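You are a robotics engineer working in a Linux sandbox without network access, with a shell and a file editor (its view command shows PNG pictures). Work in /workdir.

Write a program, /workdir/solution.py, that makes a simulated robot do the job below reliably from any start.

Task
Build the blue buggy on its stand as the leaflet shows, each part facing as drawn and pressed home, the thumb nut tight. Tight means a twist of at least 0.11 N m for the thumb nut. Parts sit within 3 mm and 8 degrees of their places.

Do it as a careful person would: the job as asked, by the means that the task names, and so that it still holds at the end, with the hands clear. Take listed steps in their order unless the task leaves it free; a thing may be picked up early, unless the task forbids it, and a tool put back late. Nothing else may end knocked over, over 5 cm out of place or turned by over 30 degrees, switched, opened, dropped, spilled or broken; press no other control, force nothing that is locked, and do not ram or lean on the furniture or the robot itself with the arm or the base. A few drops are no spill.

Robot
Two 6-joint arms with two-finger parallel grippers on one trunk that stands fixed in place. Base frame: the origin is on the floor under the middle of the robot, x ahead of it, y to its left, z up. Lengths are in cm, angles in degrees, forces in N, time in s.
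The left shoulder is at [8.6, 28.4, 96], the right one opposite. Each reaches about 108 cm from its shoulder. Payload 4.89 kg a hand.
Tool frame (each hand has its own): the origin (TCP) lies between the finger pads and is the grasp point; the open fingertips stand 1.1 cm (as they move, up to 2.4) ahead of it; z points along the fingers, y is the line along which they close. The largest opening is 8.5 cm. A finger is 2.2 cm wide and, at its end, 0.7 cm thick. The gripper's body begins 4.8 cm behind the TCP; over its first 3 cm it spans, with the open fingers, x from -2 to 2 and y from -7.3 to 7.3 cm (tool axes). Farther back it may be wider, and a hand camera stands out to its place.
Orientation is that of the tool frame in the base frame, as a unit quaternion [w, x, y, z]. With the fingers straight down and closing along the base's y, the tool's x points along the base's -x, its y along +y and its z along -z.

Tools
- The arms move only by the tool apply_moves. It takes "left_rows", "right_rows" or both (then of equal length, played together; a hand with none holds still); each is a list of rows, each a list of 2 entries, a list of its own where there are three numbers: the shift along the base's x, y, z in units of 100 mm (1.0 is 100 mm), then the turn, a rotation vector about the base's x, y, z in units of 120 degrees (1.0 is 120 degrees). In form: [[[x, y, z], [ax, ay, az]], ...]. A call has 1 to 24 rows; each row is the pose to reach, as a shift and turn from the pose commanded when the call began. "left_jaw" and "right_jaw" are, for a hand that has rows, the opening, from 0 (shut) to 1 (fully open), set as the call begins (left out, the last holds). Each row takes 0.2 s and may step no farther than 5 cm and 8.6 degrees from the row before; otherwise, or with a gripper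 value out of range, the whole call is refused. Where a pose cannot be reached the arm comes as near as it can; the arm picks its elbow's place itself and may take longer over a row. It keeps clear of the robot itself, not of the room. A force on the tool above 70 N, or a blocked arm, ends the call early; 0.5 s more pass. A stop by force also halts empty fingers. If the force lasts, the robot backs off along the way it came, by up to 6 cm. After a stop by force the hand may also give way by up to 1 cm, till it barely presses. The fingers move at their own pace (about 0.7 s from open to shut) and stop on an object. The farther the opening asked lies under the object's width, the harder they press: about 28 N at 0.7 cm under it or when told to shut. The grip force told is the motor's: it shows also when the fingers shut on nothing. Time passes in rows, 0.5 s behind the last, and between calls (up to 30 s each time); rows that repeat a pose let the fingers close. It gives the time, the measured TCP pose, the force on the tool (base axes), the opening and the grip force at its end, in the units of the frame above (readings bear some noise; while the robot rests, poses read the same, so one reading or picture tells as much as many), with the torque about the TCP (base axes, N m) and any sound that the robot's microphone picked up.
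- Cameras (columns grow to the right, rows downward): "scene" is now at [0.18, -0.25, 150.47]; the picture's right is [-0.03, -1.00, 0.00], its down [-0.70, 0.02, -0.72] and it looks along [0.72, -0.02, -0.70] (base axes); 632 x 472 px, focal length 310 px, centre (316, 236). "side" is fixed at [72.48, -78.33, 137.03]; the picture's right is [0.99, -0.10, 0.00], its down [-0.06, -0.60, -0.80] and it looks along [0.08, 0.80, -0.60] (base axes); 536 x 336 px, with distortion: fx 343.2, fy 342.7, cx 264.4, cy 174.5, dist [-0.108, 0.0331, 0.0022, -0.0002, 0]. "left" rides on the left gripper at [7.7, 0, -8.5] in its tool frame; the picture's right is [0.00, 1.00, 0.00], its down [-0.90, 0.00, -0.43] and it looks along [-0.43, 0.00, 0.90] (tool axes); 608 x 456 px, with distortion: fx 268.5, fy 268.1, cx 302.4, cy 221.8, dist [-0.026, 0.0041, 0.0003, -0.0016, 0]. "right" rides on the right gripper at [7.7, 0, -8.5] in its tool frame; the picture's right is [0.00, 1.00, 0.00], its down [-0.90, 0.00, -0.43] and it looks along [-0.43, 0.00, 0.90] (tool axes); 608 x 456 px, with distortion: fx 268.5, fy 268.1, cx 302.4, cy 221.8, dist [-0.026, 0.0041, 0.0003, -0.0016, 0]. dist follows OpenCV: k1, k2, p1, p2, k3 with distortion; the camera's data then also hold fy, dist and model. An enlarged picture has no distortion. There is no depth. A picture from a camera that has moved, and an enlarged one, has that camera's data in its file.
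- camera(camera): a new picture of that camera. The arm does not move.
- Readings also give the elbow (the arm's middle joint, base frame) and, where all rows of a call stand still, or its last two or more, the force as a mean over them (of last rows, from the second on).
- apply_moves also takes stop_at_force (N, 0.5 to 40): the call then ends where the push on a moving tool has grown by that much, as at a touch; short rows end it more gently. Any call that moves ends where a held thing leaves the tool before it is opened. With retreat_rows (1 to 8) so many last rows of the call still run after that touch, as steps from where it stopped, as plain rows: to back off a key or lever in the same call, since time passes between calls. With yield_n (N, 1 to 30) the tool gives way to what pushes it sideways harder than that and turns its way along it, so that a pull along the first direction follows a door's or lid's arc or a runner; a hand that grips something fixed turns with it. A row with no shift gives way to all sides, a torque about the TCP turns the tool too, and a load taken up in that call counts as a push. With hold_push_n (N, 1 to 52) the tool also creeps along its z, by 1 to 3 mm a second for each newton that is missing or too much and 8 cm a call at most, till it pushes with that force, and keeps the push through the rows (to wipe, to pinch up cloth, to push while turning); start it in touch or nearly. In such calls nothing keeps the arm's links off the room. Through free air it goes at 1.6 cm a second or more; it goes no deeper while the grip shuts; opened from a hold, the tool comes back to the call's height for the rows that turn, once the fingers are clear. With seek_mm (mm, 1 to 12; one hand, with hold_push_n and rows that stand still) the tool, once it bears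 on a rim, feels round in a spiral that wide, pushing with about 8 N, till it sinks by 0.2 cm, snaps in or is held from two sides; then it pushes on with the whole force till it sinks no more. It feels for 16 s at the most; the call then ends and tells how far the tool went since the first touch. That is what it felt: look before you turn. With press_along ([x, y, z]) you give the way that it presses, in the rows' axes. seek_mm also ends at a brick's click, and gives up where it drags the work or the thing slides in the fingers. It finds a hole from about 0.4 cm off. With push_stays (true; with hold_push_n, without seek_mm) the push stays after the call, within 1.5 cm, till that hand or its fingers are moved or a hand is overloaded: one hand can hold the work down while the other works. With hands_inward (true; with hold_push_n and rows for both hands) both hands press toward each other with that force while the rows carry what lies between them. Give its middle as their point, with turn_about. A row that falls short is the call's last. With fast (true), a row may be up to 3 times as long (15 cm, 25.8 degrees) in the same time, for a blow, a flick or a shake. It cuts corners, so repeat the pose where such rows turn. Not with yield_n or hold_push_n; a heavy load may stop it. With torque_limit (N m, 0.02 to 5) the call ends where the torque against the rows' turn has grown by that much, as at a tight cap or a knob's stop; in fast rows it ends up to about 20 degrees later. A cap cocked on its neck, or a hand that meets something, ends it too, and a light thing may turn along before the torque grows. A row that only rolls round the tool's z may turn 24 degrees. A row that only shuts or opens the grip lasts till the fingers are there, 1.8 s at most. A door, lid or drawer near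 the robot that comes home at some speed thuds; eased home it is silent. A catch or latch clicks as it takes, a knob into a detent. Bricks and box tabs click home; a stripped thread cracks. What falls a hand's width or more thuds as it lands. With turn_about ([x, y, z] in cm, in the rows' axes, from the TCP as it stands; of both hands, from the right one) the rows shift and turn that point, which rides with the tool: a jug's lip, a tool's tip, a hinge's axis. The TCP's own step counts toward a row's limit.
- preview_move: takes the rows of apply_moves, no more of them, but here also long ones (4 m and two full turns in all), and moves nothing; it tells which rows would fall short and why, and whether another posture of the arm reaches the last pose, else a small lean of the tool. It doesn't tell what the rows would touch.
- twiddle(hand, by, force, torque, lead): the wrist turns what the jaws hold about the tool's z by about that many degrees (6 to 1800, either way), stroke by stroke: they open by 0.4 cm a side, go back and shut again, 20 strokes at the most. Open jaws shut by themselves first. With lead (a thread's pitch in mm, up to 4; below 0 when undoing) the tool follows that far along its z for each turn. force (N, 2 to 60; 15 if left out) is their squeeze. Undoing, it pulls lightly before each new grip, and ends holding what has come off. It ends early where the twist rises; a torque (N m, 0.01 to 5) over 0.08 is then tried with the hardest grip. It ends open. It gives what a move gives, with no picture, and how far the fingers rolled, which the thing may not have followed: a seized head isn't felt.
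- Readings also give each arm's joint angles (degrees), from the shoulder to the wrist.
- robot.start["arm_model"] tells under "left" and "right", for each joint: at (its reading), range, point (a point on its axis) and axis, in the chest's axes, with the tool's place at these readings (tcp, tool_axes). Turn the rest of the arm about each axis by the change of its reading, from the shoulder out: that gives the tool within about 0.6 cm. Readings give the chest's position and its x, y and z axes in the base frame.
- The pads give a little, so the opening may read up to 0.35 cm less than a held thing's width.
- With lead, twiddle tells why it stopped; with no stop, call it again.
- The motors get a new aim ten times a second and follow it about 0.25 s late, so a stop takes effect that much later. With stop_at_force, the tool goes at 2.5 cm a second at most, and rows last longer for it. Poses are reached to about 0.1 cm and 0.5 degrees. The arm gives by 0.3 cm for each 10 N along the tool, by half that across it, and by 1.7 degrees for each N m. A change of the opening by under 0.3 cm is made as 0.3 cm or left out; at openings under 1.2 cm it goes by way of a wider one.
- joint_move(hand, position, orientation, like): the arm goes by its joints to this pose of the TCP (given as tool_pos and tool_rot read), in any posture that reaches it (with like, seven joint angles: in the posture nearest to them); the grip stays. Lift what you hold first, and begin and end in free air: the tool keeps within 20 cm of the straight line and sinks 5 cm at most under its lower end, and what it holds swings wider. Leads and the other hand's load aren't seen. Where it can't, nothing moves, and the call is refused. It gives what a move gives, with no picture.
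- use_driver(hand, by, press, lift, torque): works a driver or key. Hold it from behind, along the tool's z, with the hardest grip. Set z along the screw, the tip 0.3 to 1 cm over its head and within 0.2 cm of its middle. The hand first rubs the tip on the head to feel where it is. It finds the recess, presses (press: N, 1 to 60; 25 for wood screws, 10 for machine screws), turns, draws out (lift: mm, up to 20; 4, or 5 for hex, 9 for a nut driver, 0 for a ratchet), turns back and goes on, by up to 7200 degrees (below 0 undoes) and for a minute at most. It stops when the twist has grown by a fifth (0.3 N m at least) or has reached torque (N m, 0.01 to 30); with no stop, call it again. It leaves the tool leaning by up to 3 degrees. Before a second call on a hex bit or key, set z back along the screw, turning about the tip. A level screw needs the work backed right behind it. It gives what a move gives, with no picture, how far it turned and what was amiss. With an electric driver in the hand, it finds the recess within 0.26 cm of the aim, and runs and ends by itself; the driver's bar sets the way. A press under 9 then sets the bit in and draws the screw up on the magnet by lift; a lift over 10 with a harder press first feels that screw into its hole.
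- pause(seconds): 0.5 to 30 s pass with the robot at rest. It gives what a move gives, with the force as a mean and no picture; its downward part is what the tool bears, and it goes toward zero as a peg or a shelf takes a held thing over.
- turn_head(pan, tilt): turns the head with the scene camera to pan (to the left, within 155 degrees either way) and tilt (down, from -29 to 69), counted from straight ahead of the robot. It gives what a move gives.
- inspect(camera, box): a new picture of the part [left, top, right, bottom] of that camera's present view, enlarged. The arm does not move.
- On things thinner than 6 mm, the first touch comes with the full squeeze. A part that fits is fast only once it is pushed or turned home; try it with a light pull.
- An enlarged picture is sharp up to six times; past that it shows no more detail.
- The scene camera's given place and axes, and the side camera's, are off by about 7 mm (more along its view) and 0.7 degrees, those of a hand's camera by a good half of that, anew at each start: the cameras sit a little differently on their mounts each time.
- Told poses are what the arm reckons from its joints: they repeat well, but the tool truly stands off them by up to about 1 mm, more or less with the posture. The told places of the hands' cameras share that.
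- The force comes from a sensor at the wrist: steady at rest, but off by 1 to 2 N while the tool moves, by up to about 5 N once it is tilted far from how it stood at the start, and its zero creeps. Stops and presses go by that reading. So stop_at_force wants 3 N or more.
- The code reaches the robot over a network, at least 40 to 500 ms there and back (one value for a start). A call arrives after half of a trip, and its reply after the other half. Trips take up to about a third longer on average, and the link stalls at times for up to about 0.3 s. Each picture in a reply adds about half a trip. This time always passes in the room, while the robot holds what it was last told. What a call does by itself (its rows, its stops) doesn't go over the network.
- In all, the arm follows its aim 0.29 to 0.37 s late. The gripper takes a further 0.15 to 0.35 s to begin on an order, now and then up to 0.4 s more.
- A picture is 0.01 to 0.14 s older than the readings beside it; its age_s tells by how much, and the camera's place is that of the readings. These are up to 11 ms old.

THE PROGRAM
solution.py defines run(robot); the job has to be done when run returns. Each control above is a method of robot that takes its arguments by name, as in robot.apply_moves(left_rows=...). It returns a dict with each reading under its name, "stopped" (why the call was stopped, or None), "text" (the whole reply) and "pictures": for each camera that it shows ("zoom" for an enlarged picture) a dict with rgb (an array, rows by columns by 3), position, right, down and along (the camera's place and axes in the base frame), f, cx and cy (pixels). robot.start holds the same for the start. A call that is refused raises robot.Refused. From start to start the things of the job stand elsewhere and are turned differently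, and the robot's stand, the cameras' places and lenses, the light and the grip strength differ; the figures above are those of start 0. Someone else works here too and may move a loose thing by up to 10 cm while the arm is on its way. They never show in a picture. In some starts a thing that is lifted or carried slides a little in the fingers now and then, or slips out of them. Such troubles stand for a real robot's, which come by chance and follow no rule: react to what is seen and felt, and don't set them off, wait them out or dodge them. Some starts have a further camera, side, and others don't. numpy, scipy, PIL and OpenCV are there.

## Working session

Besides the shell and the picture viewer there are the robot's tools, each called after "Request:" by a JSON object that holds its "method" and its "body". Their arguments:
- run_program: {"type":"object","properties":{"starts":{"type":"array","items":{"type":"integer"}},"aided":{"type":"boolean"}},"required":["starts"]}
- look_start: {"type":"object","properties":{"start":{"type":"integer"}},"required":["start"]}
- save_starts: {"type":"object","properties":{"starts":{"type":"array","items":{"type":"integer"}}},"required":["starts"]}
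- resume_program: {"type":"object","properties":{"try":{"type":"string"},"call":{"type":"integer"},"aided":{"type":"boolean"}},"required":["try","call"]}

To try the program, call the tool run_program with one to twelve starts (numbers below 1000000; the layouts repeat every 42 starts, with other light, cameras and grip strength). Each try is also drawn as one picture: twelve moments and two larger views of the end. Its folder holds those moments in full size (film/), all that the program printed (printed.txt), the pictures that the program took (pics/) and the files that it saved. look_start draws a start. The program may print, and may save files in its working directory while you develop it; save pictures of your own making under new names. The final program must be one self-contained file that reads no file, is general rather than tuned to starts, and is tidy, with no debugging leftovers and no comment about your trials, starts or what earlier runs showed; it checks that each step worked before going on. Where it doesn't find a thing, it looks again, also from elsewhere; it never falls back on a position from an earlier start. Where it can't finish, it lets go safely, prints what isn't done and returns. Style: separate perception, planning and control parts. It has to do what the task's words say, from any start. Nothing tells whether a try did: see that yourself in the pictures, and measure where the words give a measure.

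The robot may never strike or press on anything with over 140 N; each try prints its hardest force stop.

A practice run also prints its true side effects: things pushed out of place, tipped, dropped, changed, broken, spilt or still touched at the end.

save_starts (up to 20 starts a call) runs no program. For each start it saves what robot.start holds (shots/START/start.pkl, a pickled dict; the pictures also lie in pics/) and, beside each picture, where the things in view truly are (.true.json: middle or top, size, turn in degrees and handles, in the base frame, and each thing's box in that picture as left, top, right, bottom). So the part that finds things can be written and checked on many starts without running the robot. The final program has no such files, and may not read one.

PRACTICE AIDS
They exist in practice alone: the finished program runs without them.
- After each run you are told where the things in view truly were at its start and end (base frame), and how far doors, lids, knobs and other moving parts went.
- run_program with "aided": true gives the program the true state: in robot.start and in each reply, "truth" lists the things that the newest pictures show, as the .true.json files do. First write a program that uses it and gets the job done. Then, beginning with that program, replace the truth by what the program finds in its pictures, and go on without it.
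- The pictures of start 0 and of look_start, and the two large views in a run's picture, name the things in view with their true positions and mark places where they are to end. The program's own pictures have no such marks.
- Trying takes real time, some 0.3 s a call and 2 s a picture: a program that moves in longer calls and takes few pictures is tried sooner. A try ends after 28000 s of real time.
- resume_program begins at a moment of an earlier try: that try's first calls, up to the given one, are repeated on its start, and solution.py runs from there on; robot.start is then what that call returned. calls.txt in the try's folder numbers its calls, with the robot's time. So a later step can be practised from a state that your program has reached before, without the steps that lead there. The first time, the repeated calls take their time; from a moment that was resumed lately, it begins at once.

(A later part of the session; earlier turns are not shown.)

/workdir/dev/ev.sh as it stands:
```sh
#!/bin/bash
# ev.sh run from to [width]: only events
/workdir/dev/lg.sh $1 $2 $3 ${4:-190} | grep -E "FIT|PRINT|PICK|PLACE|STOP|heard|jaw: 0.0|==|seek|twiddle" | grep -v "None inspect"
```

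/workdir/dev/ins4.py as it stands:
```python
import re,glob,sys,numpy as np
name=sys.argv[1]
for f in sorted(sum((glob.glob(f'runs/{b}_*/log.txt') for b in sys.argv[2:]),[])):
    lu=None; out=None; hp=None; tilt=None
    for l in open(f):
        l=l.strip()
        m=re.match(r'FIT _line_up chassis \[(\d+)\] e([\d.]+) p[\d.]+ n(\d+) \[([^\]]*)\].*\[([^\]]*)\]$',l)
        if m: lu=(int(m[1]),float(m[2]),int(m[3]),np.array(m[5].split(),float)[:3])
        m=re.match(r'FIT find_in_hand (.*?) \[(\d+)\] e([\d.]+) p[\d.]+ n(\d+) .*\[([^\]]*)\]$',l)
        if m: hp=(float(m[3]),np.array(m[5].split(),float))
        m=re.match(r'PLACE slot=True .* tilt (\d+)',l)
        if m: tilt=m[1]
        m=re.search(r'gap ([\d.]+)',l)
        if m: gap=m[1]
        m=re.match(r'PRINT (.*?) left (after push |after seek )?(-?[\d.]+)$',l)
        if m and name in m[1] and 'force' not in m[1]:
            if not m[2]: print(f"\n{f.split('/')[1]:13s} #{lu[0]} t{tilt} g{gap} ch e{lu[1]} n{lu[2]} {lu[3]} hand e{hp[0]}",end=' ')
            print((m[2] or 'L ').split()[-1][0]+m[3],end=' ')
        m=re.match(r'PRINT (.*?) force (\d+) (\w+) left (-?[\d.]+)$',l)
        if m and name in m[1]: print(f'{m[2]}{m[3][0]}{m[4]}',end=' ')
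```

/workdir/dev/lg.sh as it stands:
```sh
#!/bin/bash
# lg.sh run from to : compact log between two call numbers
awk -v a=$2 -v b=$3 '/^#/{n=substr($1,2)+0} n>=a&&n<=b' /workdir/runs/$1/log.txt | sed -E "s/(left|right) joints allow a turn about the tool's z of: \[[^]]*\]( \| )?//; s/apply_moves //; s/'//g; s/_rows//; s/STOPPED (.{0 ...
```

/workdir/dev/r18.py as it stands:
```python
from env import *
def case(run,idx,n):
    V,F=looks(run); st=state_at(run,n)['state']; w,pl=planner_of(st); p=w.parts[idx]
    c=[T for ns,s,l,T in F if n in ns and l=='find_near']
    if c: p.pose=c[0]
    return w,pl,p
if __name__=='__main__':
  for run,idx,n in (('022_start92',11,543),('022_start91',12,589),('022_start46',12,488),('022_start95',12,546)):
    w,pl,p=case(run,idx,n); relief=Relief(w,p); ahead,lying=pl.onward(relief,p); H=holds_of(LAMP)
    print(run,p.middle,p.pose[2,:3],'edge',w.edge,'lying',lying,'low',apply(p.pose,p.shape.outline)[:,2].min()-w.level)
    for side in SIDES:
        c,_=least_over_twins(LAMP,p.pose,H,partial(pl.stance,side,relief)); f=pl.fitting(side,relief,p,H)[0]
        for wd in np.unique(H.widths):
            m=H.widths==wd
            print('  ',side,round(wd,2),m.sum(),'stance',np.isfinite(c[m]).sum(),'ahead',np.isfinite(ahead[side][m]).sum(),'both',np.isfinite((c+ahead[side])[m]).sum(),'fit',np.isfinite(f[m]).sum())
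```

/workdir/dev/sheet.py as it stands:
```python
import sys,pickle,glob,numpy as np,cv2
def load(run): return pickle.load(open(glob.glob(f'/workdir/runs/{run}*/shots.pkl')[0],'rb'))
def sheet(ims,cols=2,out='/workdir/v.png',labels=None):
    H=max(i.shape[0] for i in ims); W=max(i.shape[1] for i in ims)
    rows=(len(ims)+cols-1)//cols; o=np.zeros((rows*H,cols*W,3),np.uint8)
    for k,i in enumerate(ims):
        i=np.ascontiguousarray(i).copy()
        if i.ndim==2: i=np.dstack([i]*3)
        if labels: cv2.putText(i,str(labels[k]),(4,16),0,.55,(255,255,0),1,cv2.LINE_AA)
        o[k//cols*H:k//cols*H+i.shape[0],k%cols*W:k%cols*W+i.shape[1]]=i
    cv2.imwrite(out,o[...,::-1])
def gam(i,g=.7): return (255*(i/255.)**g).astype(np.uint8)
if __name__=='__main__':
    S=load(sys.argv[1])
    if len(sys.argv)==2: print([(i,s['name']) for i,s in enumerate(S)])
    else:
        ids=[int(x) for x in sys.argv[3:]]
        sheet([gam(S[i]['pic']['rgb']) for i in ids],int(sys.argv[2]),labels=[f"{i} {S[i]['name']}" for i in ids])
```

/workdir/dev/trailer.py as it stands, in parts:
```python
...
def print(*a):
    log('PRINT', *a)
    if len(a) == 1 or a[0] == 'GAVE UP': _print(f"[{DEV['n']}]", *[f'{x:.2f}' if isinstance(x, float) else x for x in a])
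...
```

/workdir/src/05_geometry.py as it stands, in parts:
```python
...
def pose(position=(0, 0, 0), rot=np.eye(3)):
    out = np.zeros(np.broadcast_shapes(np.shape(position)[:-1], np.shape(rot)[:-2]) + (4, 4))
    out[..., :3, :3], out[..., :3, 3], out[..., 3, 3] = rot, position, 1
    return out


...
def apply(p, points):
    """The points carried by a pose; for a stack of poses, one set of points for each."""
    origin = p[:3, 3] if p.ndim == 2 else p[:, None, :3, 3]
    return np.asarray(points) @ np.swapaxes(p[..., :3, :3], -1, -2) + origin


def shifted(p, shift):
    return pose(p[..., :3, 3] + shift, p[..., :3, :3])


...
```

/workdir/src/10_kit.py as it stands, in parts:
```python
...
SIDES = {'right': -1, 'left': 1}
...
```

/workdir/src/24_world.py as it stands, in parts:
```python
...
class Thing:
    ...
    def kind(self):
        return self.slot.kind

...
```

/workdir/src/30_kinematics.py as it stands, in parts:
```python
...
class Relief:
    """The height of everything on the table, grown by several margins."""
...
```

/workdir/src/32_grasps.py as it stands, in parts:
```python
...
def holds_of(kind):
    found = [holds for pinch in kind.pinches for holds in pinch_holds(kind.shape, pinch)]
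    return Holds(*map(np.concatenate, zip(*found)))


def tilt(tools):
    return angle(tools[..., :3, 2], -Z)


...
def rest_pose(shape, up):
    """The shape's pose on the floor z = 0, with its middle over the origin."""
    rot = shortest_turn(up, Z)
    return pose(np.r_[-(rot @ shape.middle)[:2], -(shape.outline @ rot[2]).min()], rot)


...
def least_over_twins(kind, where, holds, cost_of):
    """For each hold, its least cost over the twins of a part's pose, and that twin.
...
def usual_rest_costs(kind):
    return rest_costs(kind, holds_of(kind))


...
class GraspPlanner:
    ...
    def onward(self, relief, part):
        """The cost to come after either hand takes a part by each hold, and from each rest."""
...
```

Request:
{"method": "run_program", "body": {"starts": [210,212,213,215,216,219,221,222,224,226,228,229]}}

```text
start 210: the program ran to its end; ended at 1325 s after 588 calls; force stops 0; side effects: none; picture: runs/027_start210/film.png
truly, at the start (base frame, cm): gear motor middle [85.5, 25.8, 75.7], turned 174.0 degrees; gear motor middle [85.9, -25.9, 75.7], turned 2.0 degrees; motor clamp middle [70.4, 23.7, 75.8], turned -91.0 degrees; buggy wheel middle [85.4, 15.4, 77.4], turned 4.0 degrees; head lamp middle [69.9, 30.9, 74.9], turned -2.0 degrees; buggy wheel middle [86.0, -15.5, 77.4], turned 4.0 degrees; head lamp middle [68.2, -11.3, 75.3], turned -56.0 degrees; thumb nut middle [67.7, -16.4, 75.3], turned 20.0 degrees; orange battery pack middle [74.7, -13.5, 75.5], turned 152.0 degrees; kit controller middle [77.8, 25.2, 76.2], turned -91.0 degrees; driver shield middle [67.4, -35.1, 75.1], turned 78.0 degrees; distance sensor middle [79.5, 10.7, 75.3], turned -103.0 degrees; plug-in receiver middle [80.2,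 -30.4, 75.2], turned 0.0 degrees; chassis parts card middle [78.5, 20.0, 75.1], turned -91.0 degrees; power parts card middle [79.0, -20.0, 74.8], turned -90.0 degrees; buggy chassis middle [78.3, 0.0, 79.8], turned -90.0 degrees
truly, at the end (base frame, cm): gear motor middle [81.3, 4.3, 79.8], turned 100.0 degrees; gear motor middle [81.3, -4.4, 79.8], turned 79.0 degrees; motor clamp middle [82.3, -0.1, 81.3], turned -90.0 degrees; buggy wheel middle [83.4, 6.1, 79.8], turned -180.0 degrees; head lamp middle [69.9, 3.7, 80.3], turned -90.0 degrees; buggy wheel middle [83.4, -6.3, 79.8], turned 0.0 degrees; head lamp middle [69.9, -3.9, 80.3], turned -89.0 degrees; thumb nut middle [82.3, -0.1, 82.5], turned -174.0 degrees; orange battery pack middle [86.7, -0.1, 80.1], turned -90.0 degrees; kit controller middle [74.7, 0.0, 80.0], turned -90.0 degrees; driver shield middle [74.7, -0.1, 81.0], turned -89.0 degrees; distance sensor middle [69.5, -0.1, 80.4], turned -88.0 degrees; plug-in receiver middle [78.9, -0.1, 80.4], turned -90.0 degrees
[446] distance sensor: the fingers met something on their way down
[588] The buggy is built.
calls 588 pictures 162 real 2294

start 212: the program ran to its end; ended at 1540 s after 622 calls; force stops 0; side effects: none; picture: runs/027_start212/film.png
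truly, at the start (base frame, cm): gear motor middle [89.2, 30.3, 75.7], turned 176.0 degrees; gear motor middle [90.9, -20.9, 75.7], turned 5.0 degrees; motor clamp middle [74.2, 27.6, 75.8], turned -89.0 degrees; buggy wheel middle [89.6, 19.9, 77.4], turned 6.0 degrees; head lamp middle [77.9, 17.3, 75.3], turned 92.0 degrees; buggy wheel middle [91.0, -10.5, 77.4], turned 4.0 degrees; head lamp middle [83.5, -8.0, 75.3], turned 33.0 degrees; thumb nut middle [79.4, -9.4, 75.3], turned 101.0 degrees; orange battery pack middle [96.7, -15.5, 75.4], turned -139.0 degrees; kit controller middle [81.6, 29.3, 76.2], turned -89.0 degrees; driver shield middle [82.7, -31.0, 75.1], turned 18.0 degrees; distance sensor middle [87.6, 23.6, 75.3], turned 165.0 degrees; plug-in receiver middle [75.1, -31.4, 74.7], turned 126.0 degrees; power parts card middle [84.0, -15.0, 74.8], turned -90.0 degrees; chassis parts card middle [82.5, 24.2, 75.1], turned -89.0 degrees; buggy chassis middle [83.3, 5.0, 79.8], turned -90.0 degrees
truly, at the end (base frame, cm): gear motor middle [86.3, 9.3, 79.8], turned -91.0 degrees; gear motor middle [86.3, 0.6, 79.8], turned 83.0 degrees; motor clamp middle [87.3, 5.0, 81.3], turned -90.0 degrees; buggy wheel middle [88.4, 11.2, 79.8], turned -179.0 degrees; head lamp middle [74.8, 8.7, 80.3], turned -90.0 degrees; buggy wheel middle [88.4, -1.3, 79.8], turned 1.0 degrees; head lamp middle [74.8, 1.1, 80.3], turned -90.0 degrees; thumb nut middle [87.3, 4.9, 82.4], turned 180.0 degrees; orange battery pack middle [91.7, 5.0, 80.1], turned -90.0 degrees; kit controller middle [79.7, 5.0, 80.0], turned -90.0 degrees; driver shield middle [79.7, 4.9, 81.0], turned -89.0 degrees; distance sensor middle [74.4, 4.9, 80.4], turned -89.0 degrees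; plug-in receiver middle [83.9, 4.9, 80.4], turned -90.0 degrees
[461] distance sensor: it doesn't show where it was
[622] The buggy is built.
calls 622 pictures 173 real 2372

start 213: the program ran to its end; ended at 1210 s after 563 calls; force stops 0; side effects: none; picture: runs/027_start213/film.png
truly, at the start (base frame, cm): gear motor middle [85.2, 20.3, 75.7], turned 171.0 degrees; gear motor middle [85.9, -30.9, 75.7], turned 4.0 degrees; motor clamp middle [70.0, 18.9, 75.8], turned -94.0 degrees; buggy wheel middle [84.7, 9.9, 77.4], turned 1.0 degrees; head lamp middle [64.4, 17.2, 74.7], turned 138.0 degrees; buggy wheel middle [86.0, -20.5, 77.4], turned 4.0 degrees; head lamp middle [68.8, -20.5, 75.3], turned -179.0 degrees; thumb nut middle [91.2, -14.9, 74.8], turned 151.0 degrees; orange battery pack middle [80.7, -24.7, 75.5], turned -88.0 degrees; kit controller middle [77.5, 20.0, 76.2], turned -94.0 degrees; driver shield middle [70.5, -37.2, 75.1], turned -114.0 degrees; distance sensor middle [76.4, 10.5, 76.6], turned -94.0 degrees; plug-in receiver middle [91.2, -37.6, 74.7], turned -124.0 degrees; chassis parts card middle [78.0, 14.9, 75.1], turned -94.0 degrees
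truly, at the end (base frame, cm): gear motor middle [81.4, -0.7, 79.8], turned 100.0 degrees; gear motor middle [81.3, -9.5, 79.8], turned 80.0 degrees; motor clamp middle [82.3, -5.1, 81.3], turned -90.0 degrees; buggy wheel middle [83.5, 1.1, 79.8], turned 180.0 degrees; head lamp middle [69.9, -1.3, 80.3], turned -90.0 degrees; buggy wheel middle [83.4, -11.3, 79.8], turned 172.0 degrees; head lamp middle [69.8, -8.9, 80.3], turned -90.0 degrees; thumb nut middle [82.3, -5.1, 82.5], turned -11.0 degrees; orange battery pack middle [86.7, -5.1, 80.1], turned -90.0 degrees; kit controller middle [74.7, -5.0, 80.0], turned -90.0 degrees; driver shield middle [74.7, -5.1, 81.0], turned -90.0 degrees; distance sensor middle [69.5, -5.1, 80.4], turned -90.0 degrees; plug-in receiver middle [78.9, -5.1, 80.4], turned -91.0 degrees
[563] The buggy is built.
calls 563 pictures 155 real 1990

start 215: the program ran to its end; ended at 1892 s after 810 calls; force stops 0; side effects: none; picture: runs/027_start215/film.png
truly, at the start (base frame, cm): gear motor middle [90.7, 24.5, 75.7], turned 167.0 degrees; gear motor middle [90.9, -25.9, 75.7], turned 2.0 degrees; motor clamp middle [75.5, 24.2, 75.8], turned -98.0 degrees; buggy wheel middle [89.4, 14.2, 77.4], turned -3.0 degrees; head lamp middle [93.8, 18.6, 75.3], turned -36.0 degrees; buggy wheel middle [91.0, -15.5, 77.4], turned 4.0 degrees; head lamp middle [80.9, -15.6, 75.3], turned 19.0 degrees; thumb nut middle [87.7, -19.5, 75.3], turned -98.0 degrees; orange battery pack middle [78.9, -9.1, 75.4], turned -167.0 degrees; kit controller middle [83.0, 24.8, 76.2], turned -98.0 degrees; driver shield middle [77.3, -32.8, 75.1], turned -53.0 degrees; distance sensor middle [82.5, 15.6, 75.5],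 turned 87.0 degrees; plug-in receiver middle [86.7, -33.8, 74.7], turned 105.0 degrees; chassis parts card middle [83.1, 19.6, 75.1], turned -98.0 degrees; buggy chassis middle [83.3, 0.0, 79.8], turned -90.0 degrees; power parts card middle [84.0, -20.0, 74.8], turned -90.0 degrees
truly, at the end (base frame, cm): gear motor middle [86.2, 4.3, 79.8], turned 101.0 degrees; gear motor middle [86.3, -4.4, 79.8], turned 81.0 degrees; motor clamp middle [87.3, 0.0, 81.3], turned -89.0 degrees; buggy wheel middle [88.3, 6.2, 79.8], turned -179.0 degrees; head lamp middle [74.8, 3.6, 80.3], turned -90.0 degrees; buggy wheel middle [88.4, -6.2, 79.8], turned 1.0 degrees; head lamp middle [74.8, -3.9, 80.3], turned -90.0 degrees; thumb nut middle [87.3, 0.0, 82.5], turned -130.0 degrees; orange battery pack middle [91.7, 0.0, 80.1], turned -90.0 degrees; kit controller middle [79.7, 0.0, 80.0], turned -90.0 degrees; driver shield middle [79.7, -0.1, 81.0], turned -90.0 degrees; distance sensor middle [85.9, 35.9, 74.7], turned -19.0 degrees; plug-in receiver middle [83.9, -0.1, 80.4], turned -91.0 degrees
[336] battery pack: it doesn't show in the fingers
[513] distance sensor: the left arm fell short (stopped in row 12 (left hand): the held thing left the tool; the commanded pose is now the measured one)
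[535] distance sensor: the fingers can't get at it
[545] distance sensor: the fingers can't get at it
[556] distance sensor: the fingers can't get at it
[566] distance sensor: the fingers can't get at it
[577] distance sensor: the fingers can't get at it
[587] distance sensor: the fingers can't get at it
[598] distance sensor: the fingers can't get at it
[610] distance sensor: the fingers can't get at it
[621] distance sensor: the fingers can't get at it
[633] distance sensor: the fingers can't get at it
[645] distance sensor: the fingers can't get at it
[655] distance sensor: the fingers can't get at it
[664] distance sensor: the fingers can't get at it
[673] distance sensor: the fingers can't get at it
[682] distance sensor: the fingers can't get at it
[691] distance sensor: the fingers can't get at it
[700] distance sensor: the fingers can't get at it
[728] distance sensor: the fingers can't get at it
[728] GAVE UP the distance sensor couldn't be put on
[810] Not done: distance sensor.
calls 810 pictures 209 real 2852

start 216: the program ran to its end; ended at 1470 s after 667 calls; force stops 0; side effects: none; picture: runs/027_start216/film.png
truly, at the start (base frame, cm): gear motor middle [85.9, 30.1, 75.7], turned 169.0 degrees; gear motor middle [88.9, -22.2, 75.7], turned -4.0 degrees; motor clamp middle [70.6, 29.2, 75.8], turned -96.0 degrees; buggy wheel middle [85.0, 19.7, 77.4], turned -1.0 degrees; head lamp middle [63.6, 21.6, 74.7], turned 59.0 degrees; buggy wheel middle [90.2, -11.9, 77.4], turned -3.0 degrees; head lamp middle [90.7, -4.9, 74.8], turned 121.0 degrees; thumb nut middle [85.6, -5.1, 75.1], turned 100.0 degrees; orange battery pack middle [78.6, -10.0, 75.5], turned 106.0 degrees; kit controller middle [78.1, 30.1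, 76.2], turned -96.0 degrees; driver shield middle [87.8, -28.1, 75.3], turned -77.0 degrees; distance sensor middle [76.1, 18.7, 75.8], turned 12.0 degrees; plug-in receiver middle [68.0, -31.0, 74.7], turned 158.0 degrees; power parts card middle [82.7, -15.5, 74.8], turned -97.0 degrees; buggy chassis middle [78.3, 5.0, 79.8], turned -90.0 degrees; build stand middle [79.0, 5.0, 76.5], turned -90.0 degrees
truly, at the end (base frame, cm): gear motor middle [81.3, 9.3, 79.8], turned 101.0 degrees; gear motor middle [81.3, 0.6, 79.8], turned 80.0 degrees; motor clamp middle [82.3, 5.0, 81.3], turned -90.0 degrees; buggy wheel middle [83.4, 11.2, 79.8], turned -180.0 degrees; head lamp middle [69.9, 8.8, 80.3], turned -90.0 degrees; buggy wheel middle [83.4, -1.2, 79.8], turned 0.0 degrees; head lamp middle [69.8, 1.2, 80.3], turned -90.0 degrees; thumb nut middle [82.3, 5.0, 82.5], turned -60.0 degrees; orange battery pack middle [86.7, 5.0, 80.1], turned -90.0 degrees; kit controller middle [74.7, 5.1, 80.0], turned -90.0 degrees; driver shield middle [74.7, 5.0, 81.1], turned -90.0 degrees; distance sensor middle [69.5, 5.0, 80.4], turned -90.0 degrees; plug-in receiver middle [78.9, 5.0, 80.4], turned -89.0 degrees
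[667] The buggy is built.
calls 667 pictures 180 real 2324

start 219: the program ran to its end; ended at 1601 s after 754 calls; force stops 0; side effects: none; picture: runs/027_start219/film.png
truly, at the start (base frame, cm): gear motor middle [88.0, 35.3, 75.7], turned 165.0 degrees; gear motor middle [85.9, -15.9, 75.7], turned 1.0 degrees; motor clamp middle [72.8, 35.5, 75.8], turned -100.0 degrees; buggy wheel middle [86.4, 25.0, 77.4], turned -5.0 degrees; head lamp middle [90.4, 39.9, 75.0], turned -53.0 degrees; buggy wheel middle [86.0, -5.5, 77.4], turned 4.0 degrees; head lamp middle [91.7, -9.8, 74.9], turned 14.0 degrees; thumb nut middle [72.1, -1.2, 75.3], turned 91.0 degrees; orange battery pack middle [80.8, -0.5, 75.5], turned 32.0 degrees; kit controller middle [80.3, 35.8, 76.2], turned -100.0 degrees; driver shield middle [89.4, -22.1, 75.3], turned 172.0 degrees; distance sensor middle [77.9, 28.6, 75.7], turned -176.0 degrees; plug-in receiver middle [69.0, -23.7, 74.7], turned -177.0 degrees; chassis parts card middle [80.2, 30.6, 75.1], turned -100.0 degrees; power parts card middle [79.0, -10.0, 74.8], turned -90.0 degrees; buggy chassis middle [78.3, 10.0, 79.8], turned -90.0 degrees
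truly, at the end (base frame, cm): gear motor middle [81.4, 14.3, 79.8], turned -93.0 degrees; gear motor middle [81.3, 5.6, 79.8], turned 81.0 degrees; motor clamp middle [82.3, 9.9, 81.3], turned -90.0 degrees; buggy wheel middle [83.5, 16.2, 79.8], turned 180.0 degrees; head lamp middle [69.9, 13.8, 80.3], turned -90.0 degrees; buggy wheel middle [83.4, 3.8, 79.8], turned 0.0 degrees; head lamp middle [69.8, 6.2, 80.3], turned -89.0 degrees; thumb nut middle [82.3, 10.0, 82.4], turned -63.0 degrees; orange battery pack middle [86.7, 10.0, 80.1], turned -90.0 degrees; kit controller middle [74.7, 10.1, 80.0], turned -90.0 degrees; driver shield middle [74.7, 10.0, 81.0], turned -90.0 degrees; distance sensor middle [69.5, 10.0, 80.4], turned -90.0 degrees; plug-in receiver middle [78.9, 10.0, 80.4], turned -90.0 degrees
[134] left motor: it has slipped out of the fingers
[157] left motor: the left arm fell short (stopped in row 5 (left hand): the held thing left the tool; the commanded pose is now the measured one)
[486] receiver: it doesn't show where it was
[580] distance sensor: it has shifted in the fingers
[754] The buggy is built.
calls 754 pictures 201 real 2613

start 221: the program ran to its end; ended at 1408 s after 646 calls; force stops 0; side effects: none; picture: runs/027_start221/film.png
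truly, at the start (base frame, cm): gear motor middle [88.4, 31.3, 75.7], turned 169.0 degrees; gear motor middle [90.9, -20.9, 75.7], turned 2.0 degrees; motor clamp middle [73.1, 30.5, 75.8], turned -96.0 degrees; buggy wheel middle [87.4, 20.9, 77.4], turned -1.0 degrees; head lamp middle [73.7, 19.3, 75.3], turned 60.0 degrees; buggy wheel middle [91.0, -10.5, 77.4], turned 4.0 degrees; head lamp middle [73.9, -3.1, 74.7], turned 86.0 degrees; thumb nut middle [94.4, -14.4, 75.3], turned 96.0 degrees; orange battery pack middle [93.9, -4.6, 75.5], turned 168.0 degrees; kit controller middle [80.6, 31.3, 76.2], turned -96.0 degrees; driver shield middle [73.9, -26.4, 75.1], turned 82.0 degrees; distance sensor middle [87.7, 26.0, 75.3], turned -152.0 degrees; plug-in receiver middle [92.3, -27.0, 74.7], turned -171.0 degrees; power parts card middle [84.0, -15.0, 74.8], turned -90.0 degrees; chassis parts card middle [80.9, 26.1, 75.1], turned -96.0 degrees; buggy chassis middle [83.3, 5.0, 79.8], turned -90.0 degrees
truly, at the end (base frame, cm): gear motor middle [86.3, 9.3, 79.8], turned 100.0 degrees; gear motor middle [86.3, 0.5, 79.8], turned 80.0 degrees; motor clamp middle [87.3, 4.9, 81.3], turned -90.0 degrees; buggy wheel middle [88.4, 11.1, 79.8], turned 180.0 degrees; head lamp middle [74.8, 8.7, 80.3], turned -90.0 degrees; buggy wheel middle [88.4, -1.3, 79.8], turned 0.0 degrees; head lamp middle [74.8, 1.1, 80.3], turned -89.0 degrees; thumb nut middle [87.3, 4.9, 82.5], turned 81.0 degrees; orange battery pack middle [91.7, 4.9, 80.1], turned -91.0 degrees; kit controller middle [79.7, 5.0, 80.0], turned -90.0 degrees; driver shield middle [79.7, 4.9, 81.0], turned -90.0 degrees; distance sensor middle [74.4, 4.9, 80.4], turned -90.0 degrees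; plug-in receiver middle [83.9, 4.9, 80.4], turned -91.0 degrees
[646] The buggy is built.
calls 646 pictures 174 real 2319

start 222: the program ran to its end; ended at 1420 s after 669 calls; force stops 0; side effects: none; picture: runs/027_start222/film.png
truly, at the start (base frame, cm): gear motor middle [86.6, 26.6, 75.7], turned 175.0 degrees; gear motor middle [85.9, -25.9, 75.7], turned 5.0 degrees; motor clamp middle [71.5, 24.2, 75.8], turned -90.0 degrees; buggy wheel middle [86.7, 16.2, 77.4], turned 4.0 degrees; head lamp middle [88.3, 11.4, 75.3], turned 153.0 degrees; buggy wheel middle [86.0, -15.5, 77.4], turned 5.0 degrees; head lamp middle [86.3, -19.4, 75.3], turned 73.0 degrees; thumb nut middle [78.0, -9.2, 74.8], turned 167.0 degrees; orange battery pack middle [76.2, -19.5, 75.5], turned 115.0 degrees; kit controller middle [78.9, 25.8, 76.2], turned -90.0 degrees; driver shield middle [76.6, -32.1, 75.3], turned 136.0 degrees; distance sensor middle [76.0, 13.0, 75.6], turned 41.0 degrees; plug-in receiver middle [66.9, -32.3, 74.7], turned 105.0 degrees; chassis parts card middle [79.7, 20.7, 75.1], turned -90.0 degrees; power parts card middle [79.0, -20.0, 74.8], turned -90.0 degrees; buggy chassis middle [78.3, 0.0, 79.8], turned -90.0 degrees
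truly, at the end (base frame, cm): gear motor middle [81.3, 4.3, 79.8], turned 99.0 degrees; gear motor middle [81.3, -4.5, 79.8], turned 80.0 degrees; motor clamp middle [82.3, -0.1, 81.3], turned -90.0 degrees; buggy wheel middle [83.4, 6.1, 79.8], turned 179.0 degrees; head lamp middle [69.8, 3.8, 80.3], turned -90.0 degrees; buggy wheel middle [83.4, -6.3, 79.8], turned 0.0 degrees; head lamp middle [69.8, -3.9, 80.3], turned -89.0 degrees; thumb nut middle [82.3, -0.1, 82.5], turned -34.0 degrees; orange battery pack middle [86.7, -0.1, 80.1], turned -90.0 degrees; kit controller middle [74.7, 0.0, 80.0], turned -90.0 degrees; driver shield middle [74.7, -0.1, 81.0], turned -90.0 degrees; distance sensor middle [69.4, -0.1, 80.4], turned -90.0 degrees; plug-in receiver middle [78.9, 0.0, 80.4], turned -90.0 degrees
[523] left lamp: the fingers met something on their way down
[577] left lamp: it has shifted in the fingers
[669] The buggy is built.
calls 669 pictures 181 real 2276

start 224: the program ran to its end; ended at 1337 s after 631 calls; force stops 0; side effects: none; picture: runs/027_start224/film.png
truly, at the start (base frame, cm): gear motor middle [87.0, 25.8, 75.7], turned 166.0 degrees; gear motor middle [87.3, -26.0, 75.7], turned 3.0 degrees; motor clamp middle [71.7, 25.7, 75.8], turned -99.0 degrees; buggy wheel middle [85.6, 15.5, 77.4], turned -4.0 degrees; head lamp middle [69.6, 10.8, 74.7], turned -14.0 degrees; buggy wheel middle [87.4, -15.6, 77.4], turned 4.0 degrees; head lamp middle [67.9, -12.7, 74.7], turned -75.0 degrees; thumb nut middle [90.4, -9.4, 74.8], turned 93.0 degrees; orange battery pack middle [73.3, -16.9, 75.5], turned -4.0 degrees; kit controller middle [79.3, 26.2, 76.2], turned -99.0 degrees; driver shield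 middle [68.7, -35.0, 75.1], turned 68.0 degrees; distance sensor middle [78.8, 12.0, 75.3], turned -75.0 degrees; plug-in receiver middle [84.7, -31.5, 75.0], turned -137.0 degrees; power parts card middle [80.4, -20.1, 74.8], turned -90.0 degrees; chassis parts card middle [79.3, 21.0, 75.1], turned -99.0 degrees; buggy chassis middle [78.3, 0.0, 79.8], turned -90.0 degrees
truly, at the end (base frame, cm): gear motor middle [81.2, 4.3, 79.8], turned 101.0 degrees; gear motor middle [81.3, -4.4, 79.8], turned 80.0 degrees; motor clamp middle [82.3, 0.0, 81.3], turned -89.0 degrees; buggy wheel middle [83.3, 6.2, 79.8], turned -180.0 degrees; head lamp middle [69.8, 3.7, 80.3], turned -90.0 degrees; buggy wheel middle [83.4, -6.2, 79.8], turned 0.0 degrees; head lamp middle [69.8, -3.9, 80.3], turned -90.0 degrees; thumb nut middle [82.3, 0.0, 82.5], turned -107.0 degrees; orange battery pack middle [86.7, 0.0, 80.1], turned -90.0 degrees; kit controller middle [74.7, 0.0, 80.0], turned -90.0 degrees; driver shield middle [74.7, -0.1, 81.0], turned -90.0 degrees; distance sensor middle [69.4, -0.1, 80.4], turned -90.0 degrees; plug-in receiver middle [78.9, 0.0, 80.4], turned -89.0 degrees
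[307] driver shield: it doesn't show where it was
[631] The buggy is built.
calls 631 pictures 174 real 2328

start 226: the program ran to its end; ended at 1764 s after 799 calls; force stops 0; side effects: none; picture: runs/027_start226/film.png
truly, at the start (base frame, cm): gear motor middle [86.3, 20.0, 75.7], turned 176.0 degrees; gear motor middle [84.7, -31.0, 75.7], turned 12.0 degrees; motor clamp middle [71.3, 17.5, 75.8], turned -89.0 degrees; buggy wheel middle [86.5, 9.6, 77.4], turned 5.0 degrees; head lamp middle [67.4, 5.3, 75.0], turned 172.0 degrees; buggy wheel middle [83.4, -20.6, 77.4], turned 12.0 degrees; head lamp middle [84.2, -16.9, 75.3], turned -77.0 degrees; thumb nut middle [70.3, -22.6, 75.3], turned -177.0 degrees; orange battery pack middle [87.1, -24.5, 75.5], turned -4.0 degrees; kit controller middle [78.6, 19.1, 76.2], turned -89.0 degrees; driver shield middle [96.1, -27.5, 75.1], turned -86.0 degrees; distance sensor middle [76.3, 5.5, 75.3], turned -174.0 degrees; plug-in receiver middle [80.9, -27.1, 75.3], turned -72.0 degrees; power parts card middle [77.1, -26.1, 74.8], turned -82.0 degrees; buggy chassis middle [78.3, -5.0, 79.8], turned -90.0 degrees; chassis parts card middle [79.5, 14.1, 75.1], turned -89.0 degrees
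truly, at the end (base frame, cm): gear motor middle [81.3, -0.8, 79.8], turned 128.0 degrees; gear motor middle [81.3, -9.5, 79.8], turned 50.0 degrees; motor clamp middle [82.2, -5.1, 81.3], turned -90.0 degrees; buggy wheel middle [83.3, 1.1, 79.8], turned -180.0 degrees; head lamp middle [69.7, -1.4, 80.3], turned -90.0 degrees; buggy wheel middle [83.4, -11.3, 79.8], turned 0.0 degrees; head lamp middle [69.8, -9.0, 80.3], turned -89.0 degrees; thumb nut middle [82.2, -5.1, 82.4], turned 48.0 degrees; orange battery pack middle [86.6, -5.1, 80.1], turned -90.0 degrees; kit controller middle [74.6, -5.1, 80.0], turned -90.0 degrees; driver shield middle [74.6, -5.2, 81.0], turned -90.0 degrees; distance sensor middle [69.4, -5.2, 80.4], turned -90.0 degrees; plug-in receiver middle [78.8, -5.2, 80.4], turned -91.0 degrees
[509] receiver: it has slipped out of the fingers
[661] right lamp: it doesn't show where it was
[799] The buggy is built.
calls 799 pictures 223 real 2699

start 228: the program ran to its end; ended at 1550 s after 604 calls; force stops 0; side effects: none; picture: runs/027_start228/film.png
truly, at the start (base frame, cm): gear motor middle [87.0, 26.9, 75.7], turned 172.0 degrees; gear motor middle [85.9, -25.9, 75.7], turned 5.0 degrees; motor clamp middle [71.8, 25.2, 75.8], turned -93.0 degrees; buggy wheel middle [86.6, 16.5, 77.4], turned 2.0 degrees; head lamp middle [89.8, 20.6, 75.3], turned 42.0 degrees; buggy wheel middle [86.0, -15.5, 77.4], turned 5.0 degrees; head lamp middle [91.7, -20.4, 74.7], turned 131.0 degrees; thumb nut middle [66.3, -10.4, 74.7], turned 164.0 degrees; orange battery pack middle [75.2, -18.4, 75.5], turned -90.0 degrees; kit controller middle [79.3, 26.5, 76.2], turned -93.0 degrees; driver shield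 middle [66.2, -28.0, 75.4], turned 0.0 degrees; distance sensor middle [84.6, 9.7, 74.8], turned -170.0 degrees; plug-in receiver middle [90.9, -32.7, 74.7], turned -132.0 degrees; power parts card middle [79.0, -20.0, 74.8], turned -90.0 degrees; buggy chassis middle [78.3, 0.0, 79.8], turned -90.0 degrees; chassis parts card middle [79.8, 21.3, 75.1], turned -93.0 degrees
truly, at the end (base frame, cm): gear motor middle [81.4, 4.4, 79.8], turned -93.0 degrees; gear motor middle [81.4, -4.3, 79.8], turned 82.0 degrees; motor clamp middle [82.4, 0.0, 81.3], turned -90.0 degrees; buggy wheel middle [83.4, 6.2, 79.8], turned -180.0 degrees; head lamp middle [69.9, 3.8, 80.3], turned -90.0 degrees; buggy wheel middle [83.5, -6.2, 79.8], turned 0.0 degrees; head lamp middle [69.9, -3.8, 80.3], turned -88.0 degrees; thumb nut middle [82.3, 0.0, 82.4], turned -56.0 degrees; orange battery pack middle [86.7, 0.0, 80.1], turned -90.0 degrees; kit controller middle [74.7, 0.1, 80.0], turned -90.0 degrees; driver shield middle [74.7, 0.0, 81.0], turned -90.0 degrees; distance sensor middle [69.5, 0.0, 80.4], turned -90.0 degrees; plug-in receiver middle [78.9, 0.0, 80.4], turned -90.0 degrees
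[604] The buggy is built.
calls 604 pictures 167 real 2472

start 229: the program ran to its end; ended at 1372 s after 621 calls; force stops 0; side effects: none; picture: runs/027_start229/film.png
truly, at the start (base frame, cm): gear motor middle [87.7, 25.9, 75.7], turned 166.0 degrees; gear motor middle [87.9, -27.0, 75.7], turned -1.0 degrees; motor clamp middle [72.4, 25.7, 75.8], turned -98.0 degrees; buggy wheel middle [86.3, 15.6, 77.4], turned -4.0 degrees; head lamp middle [93.0, 15.3, 74.7], turned -16.0 degrees; buggy wheel middle [89.0, -16.7, 77.4], turned -1.0 degrees; head lamp middle [76.4, -8.8, 74.7], turned 9.0 degrees; thumb nut middle [77.5, -13.7, 75.3], turned -90.0 degrees; orange battery pack middle [81.4, -20.5, 75.5], turned 158.0 degrees; kit controller middle [80.0, 26.2, 76.2], turned -98.0 degrees; driver shield middle [87.5, -32.5, 75.3], turned -169.0 degrees; distance sensor middle [77.9, 14.4, 75.7], turned 28.0 degrees; plug-in receiver middle [77.3, -32.0, 74.7], turned 125.0 degrees; chassis parts card middle [80.0, 21.1, 75.1], turned -98.0 degrees; power parts card middle [81.6, -20.4, 74.8], turned -96.0 degrees; buggy chassis middle [78.3, 0.0, 79.8], turned -90.0 degrees
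truly, at the end (base frame, cm): gear motor middle [81.4, 4.3, 79.8], turned 100.0 degrees; gear motor middle [81.3, -4.5, 79.8], turned 79.0 degrees; motor clamp middle [82.3, -0.1, 81.3], turned -91.0 degrees; buggy wheel middle [83.5, 6.2, 79.8], turned 180.0 degrees; head lamp middle [69.9, 3.8, 80.3], turned -90.0 degrees; buggy wheel middle [83.4, -6.3, 79.8], turned 0.0 degrees; head lamp middle [69.9, -3.8, 80.3], turned -90.0 degrees; thumb nut middle [82.3, -0.1, 82.5], turned -127.0 degrees; orange battery pack middle [86.7, -0.1, 80.1], turned -91.0 degrees; kit controller middle [74.7, 0.1, 80.0], turned -90.0 degrees; driver shield middle [74.7, 0.0, 81.0], turned -90.0 degrees; distance sensor middle [69.5, 0.0, 80.4], turned -88.0 degrees; plug-in receiver middle [78.9, 0.0, 80.4], turned -90.0 degrees
[621] The buggy is built.
calls 621 pictures 171 real 2386
```

```bash
cd /workdir && dev/ev.sh 027_start215 500 728 150 | grep -v "== locate" | cut -c1-150 | head -64
```

```text
   FIT find_near sensor [500, 503] e0.82 p0.87 n800 [81.68 38.94 74.62] up [ 1.  0. -0.] [ 0.01 -0.03 -0.1  -0.15  0.02 -0.26]
   PICK distance sensor left cost 12.5 hold 1.0 w 4.50 open 6.0 tilt 68 at [0.88 0.   2.12]
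   FIT pick sensor [506] e0.83 p0.81 n400 [81.78 38.89 74.7 ] up [ 1.  0. -0.] [ 0.09 -0.04  0.08  0.08 -0.03 -0.03]
#509 1164.1 {left: 1, left_jaw: 0.0} -> [79.58, 40.18, 75.99] F[2.0, 2.6, 1.2] gap 4.48  
   FIT find_in_hand sensor [511] e0.86 p0.78 n373 [81.78 38.94 78.24] up [ 1.  0. -0.] [-0.01  0.03  0.01  0.06 -0.07 -0.03]
   PLACE slot=True [74.78 -0.04 80.81] up [0. 0. 1.] tilt 23
#513 1172.0 {left: 12} -> [78.34, 28.35, 86.49] F[1.1, 2.5, 0.9] gap 2.27 STOPPED stopped in row 12 (left hand): the held thing left the tool; the com
PRINT distance sensor: the left arm fell short (stopped in row 12 (left hand): the held thing left the tool; the commanded pose is now the measured on
#514 1172.9 {left: 1, left_jaw: 0.0} -> [78.35, 28.35, 86.49] F[0.6, 2.8, 0.8] gap 0.0  
   FIT find_near sensor [516, 519] e0.26 p0.00 n709 [80.61 26.18 76.45] up [0.46 0.57 0.68] [  1.23  -1.34   0.97  -7.77  11.76 127.48]
   FIT find_near sensor [526, 529] e0.77 p0.85 n800 [86.56 37.92 74.64] up [-1.  0. -0.] [-0.23 -0.3   0.24 -0.33  0.15 -0.  ]
   PICK distance sensor None
#530 1209.3 {left: 12, left_jaw: 0.0} -> [83.38, 38.58, 82.85] F[0.4, 0.6, 1.1] gap 0.0  
PRINT distance sensor: the fingers cant get at it
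   FIT find_near sensor [537, 540] e0.77 p0.79 n800 [87.61 37.72 74.62] up [-1.  0. -0.] [-1.22 -0.91 -0.02 -0.   -0.05 15.53]
   PICK distance sensor None
#541 1241.0 {left: 12, left_jaw: 0.0} -> [84.8, 40.46, 80.42] F[0.7, 0.2, 1.2] gap 0.0  
PRINT distance sensor: the fingers cant get at it
   FIT find_near sensor [547, 550] e0.75 p0.83 n799 [88.67 37.53 74.62] up [-1.  0. -0.] [ -0.84   1.28  -0.     0.04  -0.06 -14.91]
   PICK distance sensor None
#551 1268.9 {left: 13, left_jaw: 0.0} -> [86.24, 37.89, 83.2] F[0.9, 2.0, 1.4] gap 0.0  
PRINT distance sensor: the fingers cant get at it
   FIT find_near sensor [558, 561] e0.77 p0.81 n800 [89.78 37.36 74.64] up [-1. -0. -0.] [-1.19 -0.89  0.02 -0.14  0.05 14.7 ]
   PICK distance sensor None
#562 1300.2 {left: 12, left_jaw: 0.0} -> [86.92, 40.1, 80.39] F[0.8, -0.4, 1.9] gap 0.0  
PRINT distance sensor: the fingers cant get at it
   FIT find_near sensor [568, 571] e0.76 p0.84 n798 [90.87 37.25 74.64] up [-1.  0. -0.] [ -0.79   1.34   0.     0.05  -0.02 -16.47]
   PICK distance sensor None
#572 1328.4 {left: 12, left_jaw: 0.0} -> [88.48, 37.67, 83.49] F[0.5, 0.9, 1.3] gap 0.0  
PRINT distance sensor: the fingers cant get at it
   FIT find_near sensor [579, 582] e0.77 p0.80 n800 [91.91 37.05 74.64] up [-1.  0. -0.] [-1.22 -0.91  0.    0.    0.01 16.05]
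   PICK distance sensor None
#583 1360.7 {left: 12, left_jaw: 0.0} -> [89.04, 39.85, 80.38] F[0.4, 0.5, 1.9] gap 0.0  
PRINT distance sensor: the fingers cant get at it
   FIT find_near sensor [589, 592] e0.75 p0.85 n799 [92.96 36.87 74.67] up [-1.  0. -0.] [ -0.86   1.31   0.03   0.07   0.11 -15.14]
   PICK distance sensor None
#593 1388.5 {left: 12, left_jaw: 0.0} -> [90.59, 37.3, 83.48] F[1.0, 0.8, 1.4] gap 0.0  
PRINT distance sensor: the fingers cant get at it
   FIT find_near sensor [600, 603] e0.77 p0.83 n798 [94.06 36.71 74.64] up [-1.  0. -0.] [-1.21 -0.9  -0.03 -0.1  -0.07 15.21]
   PICK distance sensor None
#604 1420.6 {left: 12, left_jaw: 0.0} -> [91.78, 40.21, 83.64] F[0.1, 1.2, 1.3] gap 0.0  
PRINT distance sensor: the fingers cant get at it
   FIT find_near sensor [612, 615] e0.78 p0.82 n800 [95.14 36.28 74.67] up [-1. -0. -0.] [ -0.83   1.01   0.03  -0.01  -0.03 -19.84]
   PICK distance sensor None
#616 1454.3 {left: 12, left_jaw: 0.0} -> [92.19, 36.24, 82.94] F[0.4, 0.9, 1.1] gap 0.0  
PRINT distance sensor: the fingers cant get at it
   FIT find_near sensor [623, 626] e0.76 p0.83 n793 [96.21 36.04 74.64] up [-1. -0. -0.] [-1.21 -0.96 -0.03 -0.02  0.05 16.21]
   PICK distance sensor None
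#627 1485.9 {left: 13, left_jaw: 0.0} -> [93.86, 39.48, 83.56] F[0.4, 0.3, 1.8] gap 0.0  
PRINT distance sensor: the fingers cant get at it
   FIT find_near sensor [636, 639] e0.76 p0.82 n800 [97.26 35.71 74.67] up [-1.  0. -0.] [ -0.83   1.08   0.03   0.04   0.02 -19.46]
   PICK distance sensor None
#640 1520.4 {left: 12, left_jaw: 0.0} -> [94.86, 36.26, 83.44] F[-0.2, 0.6, 1.3] gap 0.0  
PRINT distance sensor: the fingers cant get at it
   FIT find_near sensor [647, 650] e0.74 p0.84 n800 [98.36 35.5  74.6 ] up [-1. -0. -0.] [-1.15 -0.92 -0.06 -0.05 -0.08 15.82]
   PICK distance sensor None
#651 1551.0 {left: 7, left_jaw: 0.0} -> [94.34, 35.47, 80.51] F[0.9, 0.3, 1.5] gap 0.0  
PRINT distance sensor: the fingers cant get at it
   FIT find_near sensor [657, 659] e0.71 p0.84 n800 [99.54 35.39 74.62] up [-1.    0.    0.01] [-1.29 -0.18  0.02 -0.01 -0.85 -9.8 ]
   PICK distance sensor None
#660 1575.8 {left: 12, left_jaw: 0.0} -> [95.83, 36.76, 80.61] F[0.6, 1.5, 1.0] gap 0.0  
PRINT distance sensor: the fingers cant get at it
   FIT find_near sensor [666, 668] e0.74 p0.87 n800 [100.66  35.06  74.66] up [-1. -0. -0.] [-1.17  0.61  0.04  0.03  0.95 13.2 ]
   PICK distance sensor None
```

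```bash
cd /workdir/dev && cat env.py | head -40; cat > r35.py <<'E'
from r18 import *
run,idx,n='027_start215',10,529
w,pl,p=case(run,idx,n); relief=Relief(w,p); ahead,lying=pl.onward(relief,p); H=holds_of(p.kind)
print(p.pose.round(2),'level',w.level,'lying',lying,'low',apply(p.pose,p.shape.outline)[:,2].min()-w.level)
for dz in (0,0.05,0.1,0.15):
  P=shifted(p.pose,dz*Z)
  for side in SIDES:
    c,_=least_over_twins(p.kind,P,H,partial(pl.stance,side,relief))
    for wd in np.unique(H.widths):
        m=H.widths==wd
        print(dz,'  ',side,round(wd,2),m.sum(),'stance',np.isfinite(c[m]).sum(),'ahead',np.isfinite(ahead[side][m]).sum(),'both',np.isfinite((c+ahead[side])[m]).sum())
rc=usual_rest_costs(p.kind)
for r,up in enumerate(p.kind.rests):
    for wd in np.unique(H.widths):
        m=(H.widths==wd)&np.isfinite(rc[r]); 
        print(up,wd,m.sum(),np.unique(tilt(rest_pose(p.shape,up)@H.poses[m]).round()))
E
python3 r35.py
```

```text
import sys,os,glob,json,time,pickle; sys.path.insert(0,'/workdir/dev')
from sheet import *
for _f in sorted(glob.glob('/workdir/src/*.py')): exec(compile(open(_f).read(),_f,'exec'))
np.set_printoptions(precision=2,suppress=True,linewidth=200)
def overlay(v,items,col=(0,255,0),im=None):
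    if im is None: im=gam(v.rgb.astype(np.uint8)).copy()
    for i,(sh,T) in enumerate(items):
        _,pts,_,w=sh.contour(apply(inverse(T),v.eye),1500); pts=apply(T,pts)
        if len(pts)==0: continue
        for (a,b) in v.project(pts[v.shows(pts,items[:i]+items[i+1:])]): cv2.circle(im,(int(a*16+8),int(b*16+8)),8,col,-1,cv2.LINE_AA,4)
    return im
KINDS={'motor':MOTOR,'clamp':CLAMP,'nut':NUT,'wheel':WHEEL,'controller':CONTROLLER,'shield':SHIELD,'pack':BATTERY,'receiver':RECEIVER,'sensor':SENSOR,'lamp':LAMP}
RUNS=['009_start0','010_start6','010_start9','010_start15','010_start22']
def dataset(run):
    """views, chassis pose, [(name, hand, pose, views)]"""
    S=load(run); ch,errs=pickle.load(open(f'/workdir/dev/cal_{run}.pkl','rb')); P=pickle.load(open('/workdir/dev/poses.pkl','rb')); cams={}
    for s in S:
        if s['hand'] not in cams: cams[s['hand']]=Camera(s['pic']); cams[s['hand']].error=errs[s['hand']]
        s['v']=View(s['pic'],cams[s['hand']],[(gripper_shape(8.5),pose(*s['tool']))] if 'tool' in s else [])
    for h in cams: learn_white([s['v'] for s in S if s['hand']==h and s['name'][:2] in('ch','C','L','R')])
    L=[s for s in S if s['hand']!='scene' and s['name'][:2] not in('ch','ca')]
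    return S,ch,[(L[i]['name'].split('_')[0],L[i]['hand'],P[run,i//3],[s['v'] for s in L[i:i+3]]) for i in range(0,len(L),3)],{'left':P[run,'lcard'],'right':P[run,'rcard']}
from PIL import Image
def looks(run):
    """the looks of a dev run as Views (with .n, .rec), and the fits"""
    d=f'/workdir/runs/{run}'; L,F=pickle.load(open(d+'/looks.pkl','rb'))
    files=sorted(glob.glob(d+'/pics/*_zoom.png'),key=lambda f:int(os.path.basename(f).split('_')[0]))[-len(L):]; out={}
    for rec,f in zip(L,files):
        j=json.load(open(f[:-4]+'.json')); pic=dict(rgb=np.array(Image.open(f).convert('RGB')),f=rec['focal'],cx=rec['centre'][0]+.5,cy=rec['centre'][1]+.5,position=rec['told'][:3,3],right=rec['told'][:3,0],down=rec['told'][:3,1],along=rec['told'][:3,2])
        cam=Camera(pic); st=rec['state']
        cam.error,cam.white=(st['head'][1:] if rec['side']=='scene' else st['hands'][rec['side']][:2])
        v=View(pic,cam,[(gripper_shape(round(rec['gap'],1)),rec['tool'])] if rec['side']!='scene' else []); v.n=rec['n']; v.rec=rec; v.file=f; out[v.n]=v
    return out,F
def world_of(st):
    w=World(); w.chassis.pose,w.stand.pose,w.level,w.edge,w.bare_places=(st[k] for k in('chassis','stand','level','edge','bare'))
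    for s,c in w.cards.items(): c.pose=st['cards'][s]
    for p,v in zip(w.parts,st['parts']): p.pose,p.fitted,p.doubtful=v
    return w
SHAPES={'chassis':CHASSIS,**{k:v.shape for k,v in KINDS.items()}}
def planner_of(st):
[[-0.    0.23  0.97 86.98]
 [ 0.    0.97 -0.23 37.82]
 [-1.    0.   -0.   74.18]
 [ 0.    0.    0.    1.  ]] level 73.96264556405148 lying [21.65 36.06] low -0.06350683883984232
0    right 1.46 5908 stance 0 ahead 1616 both 0
0    right 2.94 3728 stance 0 ahead 780 both 0
0    right 4.5 4920 stance 0 ahead 2147 both 0
0    left 1.46 5908 stance 0 ahead 1612 both 0
0    left 2.94 3728 stance 0 ahead 780 both 0
0    left 4.5 4920 stance 0 ahead 2147 both 0
0.05    right 1.46 5908 stance 0 ahead 1616 both 0
0.05    right 2.94 3728 stance 0 ahead 780 both 0
0.05    right 4.5 4920 stance 0 ahead 2147 both 0
0.05    left 1.46 5908 stance 0 ahead 1612 both 0
0.05    left 2.94 3728 stance 0 ahead 780 both 0
0.05    left 4.5 4920 stance 6 ahead 2147 both 6
0.1    right 1.46 5908 stance 0 ahead 1616 both 0
0.1    right 2.94 3728 stance 0 ahead 780 both 0
0.1    right 4.5 4920 stance 0 ahead 2147 both 0
0.1    left 1.46 5908 stance 0 ahead 1612 both 0
0.1    left 2.94 3728 stance 0 ahead 780 both 0
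0.1    left 4.5 4920 stance 21 ahead 2147 both 6
0.15    right 1.46 5908 stance 0 ahead 1616 both 0
0.15    right 2.94 3728 stance 0 ahead 780 both 0
0.15    right 4.5 4920 stance 0 ahead 2147 both 0
0.15    left 1.46 5908 stance 0 ahead 1612 both 0
0.15    left 2.94 3728 stance 14 ahead 780 both 0
0.15    left 4.5 4920 stance 41 ahead 2147 both 6
[1. 0. 0.] 1.4649999999999999 0 []
[1. 0. 0.] 2.945 780 [ 0.  7. 15. 23. 30. 38. 45. 52. 60. 68.]
[1. 0. 0.] 4.5 1054 [ 0.  7. 15. 22. 23. 30. 38. 45. 52. 60. 68.]
[-1. -0. -0.] 1.4649999999999999 0 []
[-1. -0. -0.] 2.945 0 []
[-1. -0. -0.] 4.5 8 [22. 23. 30.]
```

```bash
cd /workdir && python3 dev/pk.py sensor 021 022 023 024 026 027 | cut -c1-170 | grep -v "^     " ; python3 dev/pk.py receiver 021 022 023 024 026 027 | cut -c1-170 | grep -v "^     "; python3 dev/ins4.py "distance sensor" 026 027 | cut -c1-170 | awk '{print $1,$3,$4,$(NF-3),$(NF-2),$(NF-1),$NF}' | sed 's/_start/_/' | column -c 200
```

```text
((-1, 0, 0), '4.50') 1 {'ok': 1}
((0, 0, 1), '4.50') 13 {'ok': 13}
((1, 0, 0), '2.94') 4 {'ok': 4}
((1, 0, 0), '4.50') 108 {'ok': 96, "sn't show where it was": 2, "it doesn't go in": 3, "'t show in the fingers": 1, 'thing of another width': 1, 'ped out of the fingers':
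((1, 0, 1), '4.50') 1 {'ok': 1}
((-1, 0, 0), '2.58') 72 {'ok': 69, "sn't show in its place": 2, 'shifted in the fingers': 1}
((0, -1, 0), '1.38') 1 {'thing of another width': 1}
((0, -1, 0), '2.35') 5 {'ok': 5}
((0, 0, -1), '2.58') 67 {'ped out of the fingers': 3, 'ok': 64}
((0, 1, 0), '2.35') 6 {'ok': 5, 'thing of another width': 1}
((1, 0, 0), '2.35') 12 {'ok': 11, 'ped out of the fingers': 1}
((1, 0, 0), '2.58') 89 {'ok': 88, "sn't show where it was": 1}bash: column: command not found
awk: cmd. line:1: (FILENAME=- FNR=1) fatal: attempt to access field -3
```

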